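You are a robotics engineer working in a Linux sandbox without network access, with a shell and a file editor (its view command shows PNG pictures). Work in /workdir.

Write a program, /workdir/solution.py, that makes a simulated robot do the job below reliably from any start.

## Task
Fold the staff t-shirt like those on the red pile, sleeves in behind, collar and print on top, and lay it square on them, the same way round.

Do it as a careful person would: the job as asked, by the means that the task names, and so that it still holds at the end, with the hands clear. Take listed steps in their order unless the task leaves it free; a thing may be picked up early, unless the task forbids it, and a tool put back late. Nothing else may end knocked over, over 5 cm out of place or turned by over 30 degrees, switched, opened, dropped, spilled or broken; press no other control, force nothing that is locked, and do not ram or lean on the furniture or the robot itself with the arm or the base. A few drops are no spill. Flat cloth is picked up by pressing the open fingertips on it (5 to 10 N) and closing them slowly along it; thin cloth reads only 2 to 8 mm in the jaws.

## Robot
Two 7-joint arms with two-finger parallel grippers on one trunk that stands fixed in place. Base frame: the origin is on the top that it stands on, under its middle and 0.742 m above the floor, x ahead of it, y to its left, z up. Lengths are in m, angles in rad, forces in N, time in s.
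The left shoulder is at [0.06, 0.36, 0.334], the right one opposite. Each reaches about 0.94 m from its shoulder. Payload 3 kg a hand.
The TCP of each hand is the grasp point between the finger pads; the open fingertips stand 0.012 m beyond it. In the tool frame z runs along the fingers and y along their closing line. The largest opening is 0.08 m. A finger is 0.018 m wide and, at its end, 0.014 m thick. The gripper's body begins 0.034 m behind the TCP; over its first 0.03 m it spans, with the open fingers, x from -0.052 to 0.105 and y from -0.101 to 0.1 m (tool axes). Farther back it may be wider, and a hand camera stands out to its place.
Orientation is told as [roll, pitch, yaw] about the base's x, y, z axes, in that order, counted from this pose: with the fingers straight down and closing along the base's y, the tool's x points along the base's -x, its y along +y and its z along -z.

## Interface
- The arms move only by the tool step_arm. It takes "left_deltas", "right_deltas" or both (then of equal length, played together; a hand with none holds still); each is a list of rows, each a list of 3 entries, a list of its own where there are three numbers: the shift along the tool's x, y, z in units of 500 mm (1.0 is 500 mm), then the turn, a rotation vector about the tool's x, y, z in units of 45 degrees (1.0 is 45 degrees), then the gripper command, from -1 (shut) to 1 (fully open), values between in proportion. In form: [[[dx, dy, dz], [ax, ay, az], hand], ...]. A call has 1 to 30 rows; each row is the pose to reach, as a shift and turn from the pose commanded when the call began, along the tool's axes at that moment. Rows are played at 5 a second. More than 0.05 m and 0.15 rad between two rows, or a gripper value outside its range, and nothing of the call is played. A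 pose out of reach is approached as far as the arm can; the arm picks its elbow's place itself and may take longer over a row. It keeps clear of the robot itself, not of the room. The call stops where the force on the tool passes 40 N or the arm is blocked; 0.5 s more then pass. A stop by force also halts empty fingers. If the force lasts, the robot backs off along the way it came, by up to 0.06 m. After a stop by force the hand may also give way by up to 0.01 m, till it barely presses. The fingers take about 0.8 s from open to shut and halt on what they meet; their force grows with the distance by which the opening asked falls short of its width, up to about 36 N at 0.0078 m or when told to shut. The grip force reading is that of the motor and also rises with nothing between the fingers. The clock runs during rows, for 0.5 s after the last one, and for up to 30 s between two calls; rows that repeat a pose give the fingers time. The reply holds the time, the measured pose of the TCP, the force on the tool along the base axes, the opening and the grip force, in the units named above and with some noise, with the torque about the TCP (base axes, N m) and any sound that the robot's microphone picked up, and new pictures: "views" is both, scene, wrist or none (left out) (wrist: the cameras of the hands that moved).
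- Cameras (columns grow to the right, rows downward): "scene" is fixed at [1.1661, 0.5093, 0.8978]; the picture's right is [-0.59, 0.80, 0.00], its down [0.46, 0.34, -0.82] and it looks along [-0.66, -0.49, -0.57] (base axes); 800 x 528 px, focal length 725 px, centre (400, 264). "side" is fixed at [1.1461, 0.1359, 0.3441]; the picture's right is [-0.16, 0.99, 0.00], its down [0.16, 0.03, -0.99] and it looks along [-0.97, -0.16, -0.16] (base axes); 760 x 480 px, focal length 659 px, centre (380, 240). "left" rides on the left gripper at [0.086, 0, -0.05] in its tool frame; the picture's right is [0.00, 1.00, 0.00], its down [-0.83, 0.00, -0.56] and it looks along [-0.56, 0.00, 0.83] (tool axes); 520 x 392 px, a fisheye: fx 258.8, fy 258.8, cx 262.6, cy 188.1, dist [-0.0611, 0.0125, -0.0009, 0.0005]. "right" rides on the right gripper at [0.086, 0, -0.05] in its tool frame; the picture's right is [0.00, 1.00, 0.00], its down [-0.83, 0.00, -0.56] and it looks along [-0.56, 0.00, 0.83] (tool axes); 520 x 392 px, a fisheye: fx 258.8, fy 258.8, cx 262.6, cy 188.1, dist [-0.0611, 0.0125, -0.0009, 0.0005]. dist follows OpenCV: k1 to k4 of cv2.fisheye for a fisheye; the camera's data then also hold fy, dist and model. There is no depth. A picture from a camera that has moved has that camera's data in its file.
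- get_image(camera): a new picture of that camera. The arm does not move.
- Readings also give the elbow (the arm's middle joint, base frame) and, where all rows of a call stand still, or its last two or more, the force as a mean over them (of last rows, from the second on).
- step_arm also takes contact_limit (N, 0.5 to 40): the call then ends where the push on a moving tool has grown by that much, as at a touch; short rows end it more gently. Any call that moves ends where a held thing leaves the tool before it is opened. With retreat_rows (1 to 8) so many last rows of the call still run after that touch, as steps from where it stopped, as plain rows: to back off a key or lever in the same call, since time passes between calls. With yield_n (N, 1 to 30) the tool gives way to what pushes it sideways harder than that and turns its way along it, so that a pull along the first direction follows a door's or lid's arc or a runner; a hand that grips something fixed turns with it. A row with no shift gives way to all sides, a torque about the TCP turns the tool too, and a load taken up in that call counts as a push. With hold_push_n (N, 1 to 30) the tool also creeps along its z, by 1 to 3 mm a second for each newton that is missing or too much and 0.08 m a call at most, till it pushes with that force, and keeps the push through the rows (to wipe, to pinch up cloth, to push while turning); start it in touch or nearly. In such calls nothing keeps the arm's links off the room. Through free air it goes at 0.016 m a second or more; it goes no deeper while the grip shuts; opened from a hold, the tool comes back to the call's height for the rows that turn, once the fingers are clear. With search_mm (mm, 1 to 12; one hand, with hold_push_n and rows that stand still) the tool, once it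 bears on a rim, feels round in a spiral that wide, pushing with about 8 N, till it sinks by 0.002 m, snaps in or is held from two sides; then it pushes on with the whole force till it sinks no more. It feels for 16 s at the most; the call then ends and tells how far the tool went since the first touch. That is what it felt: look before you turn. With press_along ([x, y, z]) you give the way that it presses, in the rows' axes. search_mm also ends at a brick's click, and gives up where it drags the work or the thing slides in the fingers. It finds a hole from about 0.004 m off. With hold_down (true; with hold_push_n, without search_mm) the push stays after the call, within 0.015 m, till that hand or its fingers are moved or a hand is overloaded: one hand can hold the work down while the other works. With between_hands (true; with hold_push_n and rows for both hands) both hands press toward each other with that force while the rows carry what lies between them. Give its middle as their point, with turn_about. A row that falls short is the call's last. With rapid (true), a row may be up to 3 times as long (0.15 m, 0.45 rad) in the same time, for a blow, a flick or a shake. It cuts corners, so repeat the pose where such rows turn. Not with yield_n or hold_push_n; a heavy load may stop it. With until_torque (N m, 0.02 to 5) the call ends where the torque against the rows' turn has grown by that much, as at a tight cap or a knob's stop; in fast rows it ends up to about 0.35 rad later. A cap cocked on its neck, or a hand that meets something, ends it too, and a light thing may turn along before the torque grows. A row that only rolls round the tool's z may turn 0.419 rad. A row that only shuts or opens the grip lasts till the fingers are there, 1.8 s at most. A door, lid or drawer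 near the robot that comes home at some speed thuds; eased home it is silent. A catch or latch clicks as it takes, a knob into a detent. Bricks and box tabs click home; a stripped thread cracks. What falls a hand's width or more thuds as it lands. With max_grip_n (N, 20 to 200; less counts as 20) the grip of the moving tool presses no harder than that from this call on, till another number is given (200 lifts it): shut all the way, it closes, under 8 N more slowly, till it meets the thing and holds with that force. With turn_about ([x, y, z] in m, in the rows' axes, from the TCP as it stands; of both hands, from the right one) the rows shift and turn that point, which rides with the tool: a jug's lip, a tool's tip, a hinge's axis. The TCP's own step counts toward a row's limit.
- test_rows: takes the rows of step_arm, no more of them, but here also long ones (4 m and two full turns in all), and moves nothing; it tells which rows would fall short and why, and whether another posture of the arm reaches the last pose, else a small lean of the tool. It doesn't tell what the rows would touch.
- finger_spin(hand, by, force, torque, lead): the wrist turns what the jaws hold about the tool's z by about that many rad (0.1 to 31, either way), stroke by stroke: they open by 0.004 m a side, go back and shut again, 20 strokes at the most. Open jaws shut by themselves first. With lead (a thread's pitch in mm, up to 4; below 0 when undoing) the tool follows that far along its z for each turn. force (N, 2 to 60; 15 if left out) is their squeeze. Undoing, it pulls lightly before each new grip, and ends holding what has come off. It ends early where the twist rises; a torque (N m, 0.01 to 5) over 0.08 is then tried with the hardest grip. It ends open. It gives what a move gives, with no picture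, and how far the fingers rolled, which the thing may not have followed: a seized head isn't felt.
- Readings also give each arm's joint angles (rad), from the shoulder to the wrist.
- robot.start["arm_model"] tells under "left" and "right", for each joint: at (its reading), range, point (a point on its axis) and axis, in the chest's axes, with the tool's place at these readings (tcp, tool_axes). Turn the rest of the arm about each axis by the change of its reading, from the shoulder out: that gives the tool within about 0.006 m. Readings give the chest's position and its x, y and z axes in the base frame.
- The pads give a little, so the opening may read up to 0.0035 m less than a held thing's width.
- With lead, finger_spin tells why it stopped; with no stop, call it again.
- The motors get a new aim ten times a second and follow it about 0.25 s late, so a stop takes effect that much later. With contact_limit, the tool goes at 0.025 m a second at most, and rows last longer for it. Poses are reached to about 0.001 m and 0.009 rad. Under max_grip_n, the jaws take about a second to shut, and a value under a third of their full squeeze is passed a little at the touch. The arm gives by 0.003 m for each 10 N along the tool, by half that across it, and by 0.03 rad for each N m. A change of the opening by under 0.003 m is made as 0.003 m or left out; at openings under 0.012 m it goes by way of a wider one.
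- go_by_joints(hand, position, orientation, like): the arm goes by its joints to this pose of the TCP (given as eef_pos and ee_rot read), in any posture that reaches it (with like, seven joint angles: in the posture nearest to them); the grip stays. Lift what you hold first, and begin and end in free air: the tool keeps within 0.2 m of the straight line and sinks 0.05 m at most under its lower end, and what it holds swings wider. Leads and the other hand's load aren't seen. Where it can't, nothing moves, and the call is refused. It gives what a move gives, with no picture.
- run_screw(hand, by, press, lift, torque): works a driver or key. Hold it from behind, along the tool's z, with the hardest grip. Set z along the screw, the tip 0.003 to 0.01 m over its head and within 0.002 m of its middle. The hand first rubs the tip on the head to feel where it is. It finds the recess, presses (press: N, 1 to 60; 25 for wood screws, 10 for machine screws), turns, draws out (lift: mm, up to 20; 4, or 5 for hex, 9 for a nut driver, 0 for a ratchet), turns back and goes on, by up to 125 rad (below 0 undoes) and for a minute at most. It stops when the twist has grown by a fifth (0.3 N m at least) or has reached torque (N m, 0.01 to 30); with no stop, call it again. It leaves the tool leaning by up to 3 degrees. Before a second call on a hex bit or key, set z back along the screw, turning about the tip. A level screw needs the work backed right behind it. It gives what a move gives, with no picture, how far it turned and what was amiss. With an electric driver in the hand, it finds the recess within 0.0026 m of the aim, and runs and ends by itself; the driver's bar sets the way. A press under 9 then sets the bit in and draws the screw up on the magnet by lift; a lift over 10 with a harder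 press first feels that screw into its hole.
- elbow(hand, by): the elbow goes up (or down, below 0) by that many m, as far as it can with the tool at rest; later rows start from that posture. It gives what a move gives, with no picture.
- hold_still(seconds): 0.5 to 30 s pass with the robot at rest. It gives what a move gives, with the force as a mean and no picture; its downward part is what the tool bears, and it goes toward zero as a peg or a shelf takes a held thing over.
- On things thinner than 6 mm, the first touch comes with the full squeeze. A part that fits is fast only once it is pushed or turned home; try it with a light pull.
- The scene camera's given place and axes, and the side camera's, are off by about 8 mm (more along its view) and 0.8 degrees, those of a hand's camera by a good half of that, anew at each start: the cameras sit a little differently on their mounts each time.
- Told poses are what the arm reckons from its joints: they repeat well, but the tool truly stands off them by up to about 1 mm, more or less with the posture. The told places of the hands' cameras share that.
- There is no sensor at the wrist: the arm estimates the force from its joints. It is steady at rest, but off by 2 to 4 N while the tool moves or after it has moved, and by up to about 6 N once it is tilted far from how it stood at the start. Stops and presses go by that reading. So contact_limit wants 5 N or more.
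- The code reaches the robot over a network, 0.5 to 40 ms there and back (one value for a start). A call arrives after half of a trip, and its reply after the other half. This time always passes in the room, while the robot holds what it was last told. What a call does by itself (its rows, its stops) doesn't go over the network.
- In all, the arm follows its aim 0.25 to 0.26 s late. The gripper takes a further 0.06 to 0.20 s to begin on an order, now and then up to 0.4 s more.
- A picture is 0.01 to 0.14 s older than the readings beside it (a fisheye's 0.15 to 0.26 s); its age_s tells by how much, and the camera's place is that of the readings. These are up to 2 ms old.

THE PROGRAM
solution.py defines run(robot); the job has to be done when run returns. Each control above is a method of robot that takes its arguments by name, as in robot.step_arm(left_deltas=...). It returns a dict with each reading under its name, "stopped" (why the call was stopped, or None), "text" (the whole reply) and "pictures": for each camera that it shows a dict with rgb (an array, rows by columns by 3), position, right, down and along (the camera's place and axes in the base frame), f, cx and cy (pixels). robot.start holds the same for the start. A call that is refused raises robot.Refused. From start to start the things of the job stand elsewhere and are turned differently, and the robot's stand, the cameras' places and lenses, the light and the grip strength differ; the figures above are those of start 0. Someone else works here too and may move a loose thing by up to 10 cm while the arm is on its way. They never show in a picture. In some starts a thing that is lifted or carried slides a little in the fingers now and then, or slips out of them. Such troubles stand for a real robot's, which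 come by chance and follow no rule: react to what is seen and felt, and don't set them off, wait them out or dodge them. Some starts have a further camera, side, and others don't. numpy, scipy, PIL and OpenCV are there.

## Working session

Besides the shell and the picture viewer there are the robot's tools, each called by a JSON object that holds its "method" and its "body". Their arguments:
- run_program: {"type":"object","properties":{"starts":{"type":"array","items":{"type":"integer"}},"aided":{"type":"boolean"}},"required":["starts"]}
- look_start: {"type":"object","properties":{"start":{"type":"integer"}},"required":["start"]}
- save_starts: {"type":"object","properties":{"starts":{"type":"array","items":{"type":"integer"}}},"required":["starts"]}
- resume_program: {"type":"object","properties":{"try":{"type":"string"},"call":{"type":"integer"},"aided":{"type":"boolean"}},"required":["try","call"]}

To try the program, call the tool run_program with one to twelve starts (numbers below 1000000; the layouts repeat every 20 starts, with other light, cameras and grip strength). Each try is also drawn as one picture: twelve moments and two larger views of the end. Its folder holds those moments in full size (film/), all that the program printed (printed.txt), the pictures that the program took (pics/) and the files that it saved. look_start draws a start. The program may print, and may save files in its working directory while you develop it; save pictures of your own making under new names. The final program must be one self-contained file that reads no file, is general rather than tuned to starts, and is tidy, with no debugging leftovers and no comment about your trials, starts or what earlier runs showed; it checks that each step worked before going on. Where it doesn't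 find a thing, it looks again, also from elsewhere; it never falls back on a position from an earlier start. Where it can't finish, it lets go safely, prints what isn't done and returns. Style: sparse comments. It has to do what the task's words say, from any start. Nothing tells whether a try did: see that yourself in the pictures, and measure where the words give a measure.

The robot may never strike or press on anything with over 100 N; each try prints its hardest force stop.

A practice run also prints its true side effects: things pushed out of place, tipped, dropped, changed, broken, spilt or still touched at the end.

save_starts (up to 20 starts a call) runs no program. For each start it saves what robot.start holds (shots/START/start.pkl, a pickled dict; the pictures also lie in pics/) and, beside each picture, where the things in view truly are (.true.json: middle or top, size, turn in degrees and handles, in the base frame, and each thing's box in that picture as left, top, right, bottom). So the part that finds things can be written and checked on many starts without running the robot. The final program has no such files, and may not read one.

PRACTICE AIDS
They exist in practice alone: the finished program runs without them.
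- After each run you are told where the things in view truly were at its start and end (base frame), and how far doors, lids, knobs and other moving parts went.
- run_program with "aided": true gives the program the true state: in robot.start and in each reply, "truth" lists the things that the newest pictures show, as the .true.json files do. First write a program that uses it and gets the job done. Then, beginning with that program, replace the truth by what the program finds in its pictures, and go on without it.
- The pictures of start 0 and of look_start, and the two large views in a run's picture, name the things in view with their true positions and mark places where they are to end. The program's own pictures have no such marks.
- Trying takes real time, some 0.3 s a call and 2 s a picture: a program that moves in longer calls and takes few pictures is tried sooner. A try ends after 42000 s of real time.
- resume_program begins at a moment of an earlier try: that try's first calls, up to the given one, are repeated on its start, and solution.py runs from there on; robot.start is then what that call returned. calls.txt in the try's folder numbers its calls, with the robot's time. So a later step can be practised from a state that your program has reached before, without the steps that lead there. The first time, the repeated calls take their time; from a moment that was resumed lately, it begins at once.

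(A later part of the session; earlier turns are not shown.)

```bash
cd /workdir && wc -l dev/*.py
```

```text
    14 dev/diag.py
    14 dev/e1.py
    21 dev/e2.py
    40 dev/e3.py
    99 dev/e4.py
    22 dev/e5.py
   237 dev/e6.py
    25 dev/e7.py
    24 dev/e8.py
    66 dev/fake.py
    14 dev/fin.py
    26 dev/hem.py
    16 dev/jl.py
   274 dev/job.py
   109 dev/lib0.py
    10 dev/mont.py
   165 dev/motion.py
     8 dev/ortho.py
    11 dev/patch.py
    21 dev/pick.py
    24 dev/pin.py
   136 dev/plan.py
   218 dev/sight.py
    32 dev/spy.py
    16 dev/st.py
    22 dev/t_collar.py
    26 dev/t_e8.py
     9 dev/t_low.py
    19 dev/t_plan.py
    14 dev/t_probe.py
    22 dev/t_stroke.py
    18 dev/t_survey.py
    15 dev/tops.py
    11 dev/tr.py
    35 dev/vis.py
  1833 total
```

```bash
cd /workdir && cat dev/job.py
```

```text
HANG = np.array([0.38, 0.0, 1.04])
HANG_YAW = {"left": 0.55, "right": 3.54}
BACK_LENGTH = 0.66
FOLDED_LENGTH = 0.342
DIAGONAL = 0.732


class Job:
    def __init__(self, robot):
        self.arms = Arms(robot)
        self.trim = {h: np.zeros(3) for h in HANDS}
        self.table = -0.005
        self.pile = self.brink = None

    def holds(self, hand):
        return self.arms.aim[hand][2] == 0

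    def go(self, *steps, **options):
        if not self.arms.move(*steps, **options):
            raise Setback(self.arms.reading["stopped"] or "a pose was out of reach")
        if any(self.holds(h) and self.arms.width(h) < 0.0006 for h in HANDS):
            raise Setback("the shirt is not in the fingers")

    def route(self, *stations):
        """Steps through stations {hand: (position, yaw, tilt)}, each hand leaning as its arm needs."""
        now = {h: (p, *yaw_and_tilt(turn)) for h, (p, turn, _) in self.arms.aim.items() if any(h in s for s in stations)}
        paths = {h: [] for h in now}
        for station in stations:
            legs = {}
            for h, old in now.items():
                now[h] = (*station[h], *(None, old[1], np.zeros(3))[len(station[h]):]) if h in station else old
                legs[h] = [(p, easy_yaw(h, p, yaw), tilt) for p, yaw, tilt in (old, now[h])]
            count = np.ceil(max(max(length(b[0] - a[0]) / 0.069, abs(b[1] - a[1]) / 0.45, 1) for a, b in legs.values()))
            for h, leg in legs.items():
                for f in np.arange(1, count + 1) / count:
                    p, yaw, tilt = (a + f * (b - a) for a, b in zip(*leg))
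                    paths[h].append((p if f == 1 or self.holds(h) else kept_clear(h, p), yaw, tilt))
        poses = {h: [None if h in paths else self.arms.aim[h]] * max(map(len, paths.values())) for h in HANDS}
        for h in sorted(paths, reverse=True) * len(paths):
            poses[h] = leaning_path(h, paths[h], poses[OTHER[h]], self.pile)
        return [dict(zip(paths, step)) for step in zip(*(poses[h] for h in paths))]

    def overhead(self, hand, target, height, yaw=None):
        ahead = toward(bearing(hand, target) if yaw is None else yaw)
        reach = (target - SHOULDER[hand]) * LEVEL
        place = kept_clear(hand, target + height * UP - unit(reach) * excess(length(reach) - 0.56))
        p, turn = camera_pose(place, target + 0.12 * height * ahead, np.cross(UP, ahead))
        return (p, *yaw_and_tilt(turn))

    def photograph(self, hands, *steps):
        self.go(*steps, {"rows": 2, **{h: () for h in hands}}, views="both", **FAST)  #dev
        #final self.go(*steps, {"rows": 2, **{h: () for h in hands}}, views="wrist", **FAST)
        return [View(self.arms.reading["pictures"][h], self.trim[h]) for h in hands]

    def look(self, station):
        """Pictures from the hands of a station; any other free hand goes aside."""
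        free = [h for h in HANDS if not self.holds(h)]
        rise = {h: (self.arms.place(h) * LEVEL + 0.24 * UP,) for h in free if self.arms.place(h)[2] < 0.2}
        aside = {h: (np.array([0.36, 0.69 * SIDE[h], 0.36]), -0.3 * SIDE[h]) for h in free}
        steps = self.route(*filter(None, [rise, aside | station]))
        steps[-1] = {h: (*pose, 0.08) for h, pose in steps[-1].items()}
        views = self.photograph(list(station), *steps)
        self.arms.raise_elbows(free)
        return views

    def pinch(self, grips, opening, slack=0.15, inward=0.0):
        """Pinch up cloth at {hand: (point, yaw)}; a hand leans only about its closing line."""
        twist, tilt = (m.ravel() for m in np.meshgrid(np.linspace(-slack, slack, 13), np.linspace(-0.64, 0.64, 33)))
        options = {}
        for h, (p, yaw) in grips.items():
            turns = spin((yaw + twist)[:, None] * UP) @ DOWNWARD @ spin(tilt[:, None] * [0, 1, 0])
            cost = 0.1 * tilt ** 2 + 0.02 * (twist / slack) ** 2 + 0.2 * excess(abs(wound(h, p, yaw + twist)) - 2.4)
            options[h] = (p + 0.016 * UP, turns, cost + 0.5 * strain(h, p + 0.075 * UP, turns, self.pile))
        chosen = best_pair(options, self.pile, self.arms.aim)
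        log('pinch',{h:(np.round(grips[h][0],3).tolist(),*np.round([grips[h][1],twist[i],tilt[i],strain(h,options[h][0],options[h][1][i],self.pile)],2).tolist()) for h,i in chosen.items()})  #dev
        for h, i in chosen.items():
            turn, spot = options[h][1][i], grips[h][0] + inward * abs(twist[i]) + 0.01 * UP
            stations = [{h: (kept_clear(h, spot + 0.14 * UP), *yaw_and_tilt(turn))}]
            if self.holds(h):
                self.go({h: (None, None, opening)})
                stations.insert(0, {h: (self.arms.place(h) + 0.1 * UP,)})
            self.go(*self.route(*stations), {h: (spot - 0.03 * turn[:, 2] + 0.04 * UP, turn, opening)},
                    {h: (spot - 0.03 * turn[:, 2],), "step": 0.01}, **FAST)
        closing = [{h: (None, None, o) for h in grips} for o in np.linspace(opening, 0, VAR['n'] + 1)[1:]]
        self.arms.move({"rows": 11, **{h: () for h in grips}}, hold_push_n=VAR['push'])  #dev
        self.arms.move({"rows": 1, **{h: () for h in grips}}, *closing, hold_push_n=VAR['push'], views='both')
        for h in grips:  #dev
            if self.arms.width(h)<.001:  #dev
                log('MISSED',h); p=self.arms.place(h); self.arms.move({h:(p+.015*UP,None,opening)},{"rows":5}); self.arms.move({h:(p-.015*UP,)},step=.004,contact_limit=5); self.arms.move({h:(None,None,0.)})  #dev

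    def survey(self):
        views = self.look({"left": self.overhead("left", np.array([0.5, 0.3, 0]), 0.58),
                           "right": self.overhead("right", np.array([0.4, -0.14, 0]), 0.62)})
        self.pile, _ = find_pile(views, self.table)
        self.brink = find_brink(views, self.pile)
        return loose_cloth(views, self.pile)

    def measure_pile(self):
        """Seen from two opposite ways, the print also shows how far each camera sits off its told place."""
        target = self.pile(0.03, 0, PILE_HEIGHT)
        views = [self.look({"right": self.overhead("right", target, 0.44, bearing("right", target) + turn)})[0]
                 for turn in (-0.6, np.pi - 0.6)]
        views += self.look({"left": self.overhead("left", self.pile(0.07), 0.48)})
        marks = [find_print(*plan_view([v], self.table + PILE_HEIGHT)) for v in views]
        for h, i in (("right", 0), ("left", 2)):
            self.trim[h] += ((marks[0] + marks[1]) / 2 - marks[i]) @ views[i].axes
        piles = [find_pile([View(v.camera, self.trim["right"])], self.table) for v in views[:2]]
        log('trim',self.trim,*[(p.origin.round(4),round(np.degrees(p.angle),1),f) for p,f in piles])  #dev
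        self.pile = Frame((piles[0][0].origin + piles[1][0].origin) / 2, heading(piles[0][0].a + piles[1][0].a))

    def lift_by_tip(self, hand, heap):
        tip, out = tips(heap)[0]
        heap = loose_cloth(self.look({hand: self.overhead(hand, tip - 0.03 * out, 0.42)}), self.pile)
        tip, out = min(tips(heap), key=lambda t: length(t[0] - tip))
        spot = GRID[heap][length(GRID[heap] - tip) < 0.04].mean(0) + self.table * UP
        self.pinch({hand: (spot, heading(-out))}, 0.06, slack=1.1)
        self.table = self.pile.origin[2] = self.arms.place(hand)[2] - 0.015
        middle = GRID[heap].mean(0)
        self.hang(hand, {hand: ((spot + middle) / 2 + 0.25 * UP,)}, {hand: (middle + 0.65 * UP, HANG_YAW[hand])})

    def hang(self, hand, *stations, lower=0.0):
        tilt = 1.45 * toward(bearing(hand, HANG) - np.pi / 2)
        self.go(*self.route(*stations, {hand: (HANG - lower * UP, HANG_YAW[hand], tilt)}), **FAST)

    def take_lowest(self, hand):
        views, eye = [], HANG * LEVEL + 0.265 * UP
        for way in toward(-SIDE[hand] * np.radians([92, 148, 120])):
            p, turn = camera_pose(eye - 0.31 * way, eye + 0.065 * UP, np.cross(UP, way))
            views += self.photograph([hand], {hand: (p, turn, 0.08)})
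        corner = lowest_corner(views, eye + 0.035 * UP)
        log('corner',corner)  #dev
        if corner is None:
            raise Setback("no hanging corner in view")
        turn, spot = spin(1.6 * np.cross(way, UP)) @ down(heading(way)), corner + 0.024 * UP
        self.go({hand: (spot - 0.11 * way, turn, 0.08)}, {hand: (spot + 0.008 * way,), "step": 0.025}, **FAST)
        self.go({hand: (None, None, 0.0)})

    def spread(self):
        """Taut between a sleeve and the opposite hem corner, the shirt is swept onto the table, shoulders first."""
        run = spreading_site(self.pile, self.brink)
        sleeve = run(0.17, 0.25, 0.04 + 0.03 * (pile_gap(self.pile, run(0.17, 0.25)) < 0.04))
        rays = sleeve + np.linspace(0, DIAGONAL - 0.02, 25)[:, None, None] * toward(run.angle - np.arange(VAR['beta'], 1.6, 0.03))
        ray = rays[:, np.argmin(3 * excess(blocked(rays).max(0) - 0.02) + 0.3 * awkward("right", rays[-1])
                                - 0.2 * run.local(rays[-1])[0])]
        spots = rays[16:-1].reshape(-1, 3)
        along, across = run.local(spots)
        rest = spots[np.argmin(awkward("right", spots) + 2 * overhang(self.brink, spots + 0.04 * self.brink.a) + 0.05 * across - 0.3 * along)]
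        log('spread',run.origin,np.degrees(run.angle),length(self.arms.place("left") - self.arms.place("right")),np.array(run.local(ray[-1])),np.array(run.local(rest)))  #dev

        def hold(*places):
            return {h: (p, run.angle + turn) for h, p, turn in zip(HANDS, places, (-np.pi / 2, np.pi / 2))}

        def taut(p, slope=0.5):
            return hold(p, p + DIAGONAL * (np.sin(slope) * UP - np.cos(slope) * run.l))

        self.go(*self.route(hold(run(0.05, 0.27, 0.58), run(0.05, -0.39, 0.64)), taut(run(-0.09, 0.2, 0.31))), **FAST)
        self.arms.raise_elbows(HANDS)
        steps = self.route(taut(run(-0.11, 0.2, 0.235)), taut(sleeve))
        self.go(steps[0] | {"rows": 3}, *steps[1:], views='scene', **FAST)
        self.go(*self.route({"right": (ray[-3] + 0.27 * UP,)}, {"right": (ray[-1] + 0.1 * UP,)},
                            {"right": (rest + 0.05 * UP,)}), step=0.045)
        self.go({"right": (None, None, 0.08)})
        return Frame(run(0.013, 0.005), run.angle - 0.33)

    def look_at(self, target):
        hand = min(HANDS, key=lambda h: self.holds(h) + abs(length((target - SHOULDER[h]) * LEVEL) - 0.4))
        return self.look({hand: self.overhead(hand, target, 0.46)})

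    def take_shoulders(self, site, next_site):
        neck, edges = find_collar(loose_cloth(self.look_at(site(0.05, -0.03)), self.pile), site, 0.08)
        if neck is None:
            raise Setback("the collar does not lie open")
        log('neck',neck.origin,np.degrees(neck.angle),np.array(site.local(neck.origin)))  #dev
        grips, flips = {}, {}
        for h, edge in zip(HANDS, edges):
            i = round(VAR['d'] / CELL)
            inward = heading(edge[i + 6] - edge[i - 12]) - SIDE[h] * np.pi / 2
            p = edge[i] + 0.018 * toward(inward) + self.table * UP
            poses = (p, inward), (next_site(0.06, SIDE[h] * SHOULDER_GRIP), next_site.angle)
            flips[h] = min((0, np.pi * (h == "left")), key=lambda flip: np.ptp([0, *(wound(h, q, yaw + flip) for q, yaw in poses)]))
            grips[h] = (p, inward + flips[h])
        self.pinch({h: grips[h] for h in sorted(grips, key=self.holds)}, VAR['o'], slack=0.7, inward=0.022 * neck.a)
        log("flips",flips)  #dev
        return flips

    def halve(self, site, flips):
        """Hanging by its shoulders, the shirt is laid down hem first and then back over itself."""
        half, level = 0.07 + 0.906 * VAR['d'] - 0.46 * VAR['o'] + VAR['s'], 0.42 * VAR['d']
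        drop, hem = BACK_LENGTH - level + 0.012, 2 * FOLDED_LENGTH - BACK_LENGTH
        log('halve',site.origin,np.degrees(site.angle),half,drop)  #dev

        def hold(along, up, tilt=0.0):
            return {h: (site(along, SIDE[h] * half, up), site.angle + flips[h], tilt * site.l) for h in HANDS}

        hanging = hold(0.12, drop + 0.08)
        rise = {h: (kept_clear(h, 0.8 * self.arms.place(h) + 0.2 * hanging[h][0] + 0.1 * UP),) for h in HANDS}
        self.go(*self.route(rise, hanging), **FAST)
        self.go(*self.route(hold(hem - 0.01, drop + 0.06, VAR['p'])), {"rows": 5}, views='both')
        self.arms.raise_elbows(HANDS)
        self.go(*self.route(hold(hem, drop + 0.01, VAR['p']), hold(hem + 0.14, drop - 0.10, VAR['p']), hold(0.375, drop - 0.305)), step=0.03, views='scene')
        end = hold(level, 0.025)
        for p, _, _ in end.values():
            p[2] += np.interp(pile_gap(self.pile, p), [0.04, 0.12, 0.14], [PILE_HEIGHT + 0.008, 0.012, 0])
        self.go(*self.route(hold(0.19, 0.205), {h: (p + 0.02 * site.a + 0.04 * UP,) for h, (p, _, _) in end.items()}, end), step=0.03, views='scene')
        self.go({h: (None, None, 0.04) for h in HANDS})
        return site

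    def take_crease(self, site):
        views = self.look_at(site(0.17, 0.03))
        cloth, ink = plan_view(views, self.table + 0.012)
        middle = find_print(cloth, ink * (length((GRID - site(0.24)) * LEVEL) < 0.11))
        if middle is None:
            raise Setback("the print is not on top")
        rim, horns = rim_and_horns(loose_cloth(views, self.pile))
        horn = min(rim[horns], key=lambda p: length(p - site(-0.016, 0.0775)))
        log('horn',np.array(site.local(horn)),np.array(site.local(middle)))  #dev
        if length(horn - site(-0.016, 0.0775)) > 0.045:
            horn = site(-0.016, 0.0775)
        angle = heading(middle - horn) + np.arcsin(0.0775 / length(middle - horn))
        shirt = Frame(Frame(horn * LEVEL, angle)(0.016, -0.0775, self.table), angle)
        fold = 0.15 + np.nanmedian(run_out(cloth, shirt(0.15, CREASE + np.linspace(-0.02, 0.02, 5)), shirt.a, 0.28))
        log('crease',shirt.origin,np.degrees(wrap(shirt.angle-site.angle)),np.array(site.local(shirt.origin)),fold,0.15+run_out(cloth, shirt(0.15, [-.14,0,.14]), shirt.a, 0.28),shirt.local(middle)[0])  #dev
        near = np.clip(2 * fold - BACK_LENGTH + 0.04, 0.06, 0.08)
        for further in (0, 0.015, 0.03):
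            self.pinch({"right": (shirt(near + further, CREASE), shirt.angle), "left": (shirt(fold - 0.03, CREASE), shirt.angle + np.pi)}, VAR['ro'])
            pinched = dict(self.arms.aim)
            self.go({h: (p + 0.14 * UP - 0.07 * shirt.l,) for h, (p, _, _) in pinched.items()}, {"rows": 2}, views='both')
            t=self.arms.robot.shirt; log('lifted',t['own_corners'][1][2]-self.table)  #dev
            if t['own_corners'][1][2]-self.table>.025 or further==.03: break  #dev
            self.go({h: (p + 0.008 * UP + 0.01 * shirt.l,) for h, (p, _, _) in pinched.items()}, {h: (None, None, 0.05) for h in HANDS})
            self.go({h: (self.arms.place(h) + 0.08 * UP,) for h in HANDS})
        return shirt, fold

    def lay_on_pile(self, shirt, fold):
        """Hanging by one crease, the shirt tucks its far side under as it is laid out and back."""
        pile = self.pile
        start, turn = shirt(fold - 0.172), wrap(pile.angle - shirt.angle + 1) - 1
        along = {h: (self.arms.place(h) - start) @ shirt.a + SIDE[h] * VAR['cs'] for h in HANDS}

        def hold(across, up, tilt=0.0, share=1.0):
            f = Frame(start + share * (pile.origin - start), shirt.angle + share * turn)
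            station = {h: (f(along[h], across, PILE_HEIGHT + up), f.angle + np.pi * (h == "left"), -tilt * f.a) for h in HANDS}
            for h, (p, _, _) in station.items():
                while length(p - SHOULDER[h]) > 0.925:
                    p += 0.003 * unit((SHOULDER[h] - p) @ f.l * f.l)
            return station

        self.go(*self.route(hold(0.0, 0.3, share=0)), views='scene')
        self.go(*self.route(*[hold(0.03 + 0.13 * s, 0.54, share=s) for s in np.linspace(0.15, 1, 2 + int(abs(turn) / 0.4))]), {"rows": 3}, views='both')
        self.arms.raise_elbows(HANDS)
        self.go(*self.route(hold(0.07, 0.52)), {"rows": 3}, step=0.02)
        self.go(*self.route(hold(-0.075, 0.385), hold(-0.15, 0.30)), step=0.025, views='scene')
        self.go(*self.route(hold(0.01, 0.135, 0.3), hold(0.127, 0.03, 0.5)), step=0.025, views='both')
        self.go({h: (None, None, 0.035) for h in HANDS})
        self.go({h: (self.arms.place(h) - 0.07 * self.arms.aim[h][1][:, 2],) for h in HANDS}, step=0.02)
        self.look({"right": self.overhead("right", pile.origin, 0.5)})
        self.arms.robot.get_image(camera='side') if 'side' in self.arms.robot.start['pictures'] else 0  #dev


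XS=[(.36,.183),(.405,.124),(.311,.008),(.412,.079),(.311,-.072),(.421,-.047),(.391,.128),(.398,-.067),(.376,.064),(.424,.104),(.314,.011),(.383,.114),(.333,.055),(.396,.184),(.352,.025),(.374,.199),(.303,.069),(.3,-.039),(.444,.007),(.495,.132)]  #dev
def run(robot):
    n=int(np.argmin(length(np.array(XS)-robot.shirt['centre'][:2])))
    order=[2,5,12,17,4,16,8,9,3,19,15,13]; k=order.index(n) if n in order else 0
    VAR.update(d=.145,s=(.009,.015)[k%2],p=(0,.3)[k//2%2],o=.05,push=(5,8,11)[k%3],n=(1,3)[k//3%2],cs=(0,.004)[(k+k//2)%2],beta=1.25,ro=.05); log(n,VAR)
    job = Job(robot)
    heap = job.survey()
    job.measure_pile()
    site = halving_site(job.pile, job.brink)
    job.lift_by_tip("left", heap)
    job.take_lowest("right")
    job.halve(site, job.take_shoulders(job.spread(), site))
    job.lay_on_pile(*job.take_crease(site))
```

```bash
cd /workdir && cat dev/motion.py
```

```text
import re
from contextlib import suppress

import cv2
import numpy as np
from scipy import ndimage
from scipy.optimize import least_squares
from scipy.spatial.transform import Rotation

HANDS = ("left", "right")
OTHER = {"left": "right", "right": "left"}
SIDE = {"left": 1.0, "right": -1.0}
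SHOULDER = {h: np.array([0.06, 0.36 * SIDE[h], 0.334]) for h in HANDS}
UP = np.array([0.0, 0.0, 1.0])
LEVEL = np.array([1.0, 1.0, 0.0])
DOWNWARD = np.diag([-1.0, 1.0, -1.0])
CAMERA_AT = np.array([0.086, 0.0, -0.05])
CAMERA_AXES = np.array([[0, 1, 0], [-0.8268, 0, -0.5625], [-0.5625, 0, 0.8268]]).T
FAST = dict(rapid=True, step=0.07, swing=0.24)


class Setback(Exception):
    pass


def unit(v):
    v = np.asarray(v, float)
    return v / (np.linalg.norm(v, axis=-1, keepdims=True) + 1e-12)


def length(v):
    return np.linalg.norm(v, axis=-1)


def heading(v):
    return np.arctan2(v[1], v[0])


def toward(angle):
    return np.stack([np.cos(angle), np.sin(angle), np.zeros_like(angle, float)], -1)


def wrap(angle, period=2 * np.pi):
    return (angle + period / 2) % period - period / 2


def excess(x):
    return np.maximum(x, 0)


def spin(rotvec):
    return Rotation.from_rotvec(rotvec).as_matrix()


def down(yaw):
    return spin(yaw * UP) @ DOWNWARD


def bearing(hand, p):
    return heading(p - SHOULDER[hand])


def wound(hand, p, yaw):
    """How far the wrist is turned from the middle of its range."""
    return wrap(yaw - bearing(hand, p) + 0.785 * SIDE[hand])


def easy_yaw(hand, p, yaw):
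    return bearing(hand, p) - 0.785 * SIDE[hand] + wound(hand, p, yaw)


def yaw_and_tilt(turn):
    tilt = unit(np.cross(-UP, turn[:, 2])) * np.arccos(min(1, -turn[2, 2]))
    return heading(spin(-tilt) @ turn[:, 1]) - np.pi / 2, tilt


def camera_pose(place, target, right):
    along = unit(np.subtract(target, place))
    right = unit(right - along * np.dot(right, along))
    axes = np.stack([right, np.cross(along, right), along], 1)
    turn = Rotation.from_matrix(axes @ CAMERA_AXES.T).as_matrix()
    return place - turn @ CAMERA_AT, turn


class Arms:
    """Plays steps of the form {hand: (position, orientation, opening)}; None keeps a value."""

    def __init__(self, robot):
        self.robot = robot
        self.reading = robot.start
        self.aim = {h: (*self.measured(h), 0.08 if self.width(h) > 0.02 else 0.0) for h in HANDS}

    def measured(self, hand):
        turn = Rotation.from_euler("xyz", self.reading[hand + "_ee_rot"]).as_matrix()
        return np.array(self.reading[hand + "_eef_pos"]), turn @ DOWNWARD

    def place(self, hand):
        return self.aim[hand][0]

    def width(self, hand):
        return self.reading[hand + "_gripper_width"]

    def track(self, steps, step, swing):
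        now = {h: self.aim[h] for h in HANDS if any(h in s for s in steps)}
        track = {h: [] for h in now}
        for s in steps:
            goal, turns, count = {}, {}, s.get("rows", 1)
            for h, old in now.items():
                new = (*s.get(h, ()), None, None, None)
                goal[h] = tuple(o if n is None else n for o, n in zip(old, new))
                turns[h] = Rotation.from_matrix(old[1].T @ goal[h][1]).as_rotvec()
                need = max(length(goal[h][0] - old[0]) / s.get("step", step), length(turns[h]) / swing)
                count = max(count, int(np.ceil(need - 0.01)))
            for h, (p, turn, opening) in now.items():
                track[h] += [(p + f * (goal[h][0] - p), turn @ spin(f * turns[h]), goal[h][2])
                             for f in np.arange(1, count + 1) / count]
            now = goal
        return track

    def rows(self, track):
        rows = {}
        for h, poses in track.items():
            p, turn, _ = self.aim[h]
            rows[h + "_deltas"] = [[(turn.T @ (q - p) / 0.5).tolist(),
                                    (Rotation.from_matrix(turn.T @ r).as_rotvec() * 4 / np.pi).tolist(),
                                    opening / 0.04 - 1] for q, r, opening in poses[:30]]
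        return rows

    def move(self, *steps, step=0.04, swing=0.13, views=None, **options):
        """True if the hands arrive; rows that fall a little short on the way are passed over."""
        misses = 0
        while steps:
            track = self.track(steps, step, swing)
            steps = [dict(zip(track, poses)) for poses in zip(*track.values())]
            shown = {"views": views} if views and len(steps) <= 30 else {}
            self.reading = self.robot.step_arm(**self.rows(track), **options, **shown)
            short = re.search(r"out of reach\D*(\d+)", self.reading["text"])
            played = min(int(short[1]) if short else 30, len(steps))
            reached, steps = steps[played - 1], steps[played:]
            for h, pose in reached.items():
                moved = short or self.reading["stopped"] or "hold_push_n" in options
                self.aim[h] = (*self.measured(h), pose[2]) if moved else pose
            misses += bool(short)
            if self.reading["stopped"] or misses > 6:
                return False
            if short and any(length(self.place(h) - p) > (0.08 if steps else 0.03) for h, (p, _, _) in reached.items()):
                return False
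            if short and steps and misses == 1:
                self.raise_elbows(HANDS)
        return True

    def raise_elbows(self, hands):
        for h in hands:
            p, turn, opening = self.aim[h]
            outward = unit(np.cross(UP, p - 0.207 * turn[:, 2] - SHOULDER[h]))
            if opening == 0.08 and abs(self.reading[h + "_joint angles"][2]) > 1.3:
                way = bearing(h, p)
                roll = SIDE[h] * (easy_yaw(h, p, yaw_and_tilt(turn)[0]) - way)
                with suppress(self.robot.Refused):
                    self.reading = self.robot.go_by_joints(
                        hand=h, position=p.tolist(), like=[-SIDE[h] * way, 0, 0, 2, 0, 1.4, roll],
                        orientation=Rotation.from_matrix(turn @ DOWNWARD).as_euler("xyz").tolist())
            elif abs((self.reading[h + "_elbow"] - SHOULDER[h]) @ outward) > 0.11:
                with suppress(self.robot.Refused):
                    self.reading = self.robot.elbow(hand=h, by=0.2)
```

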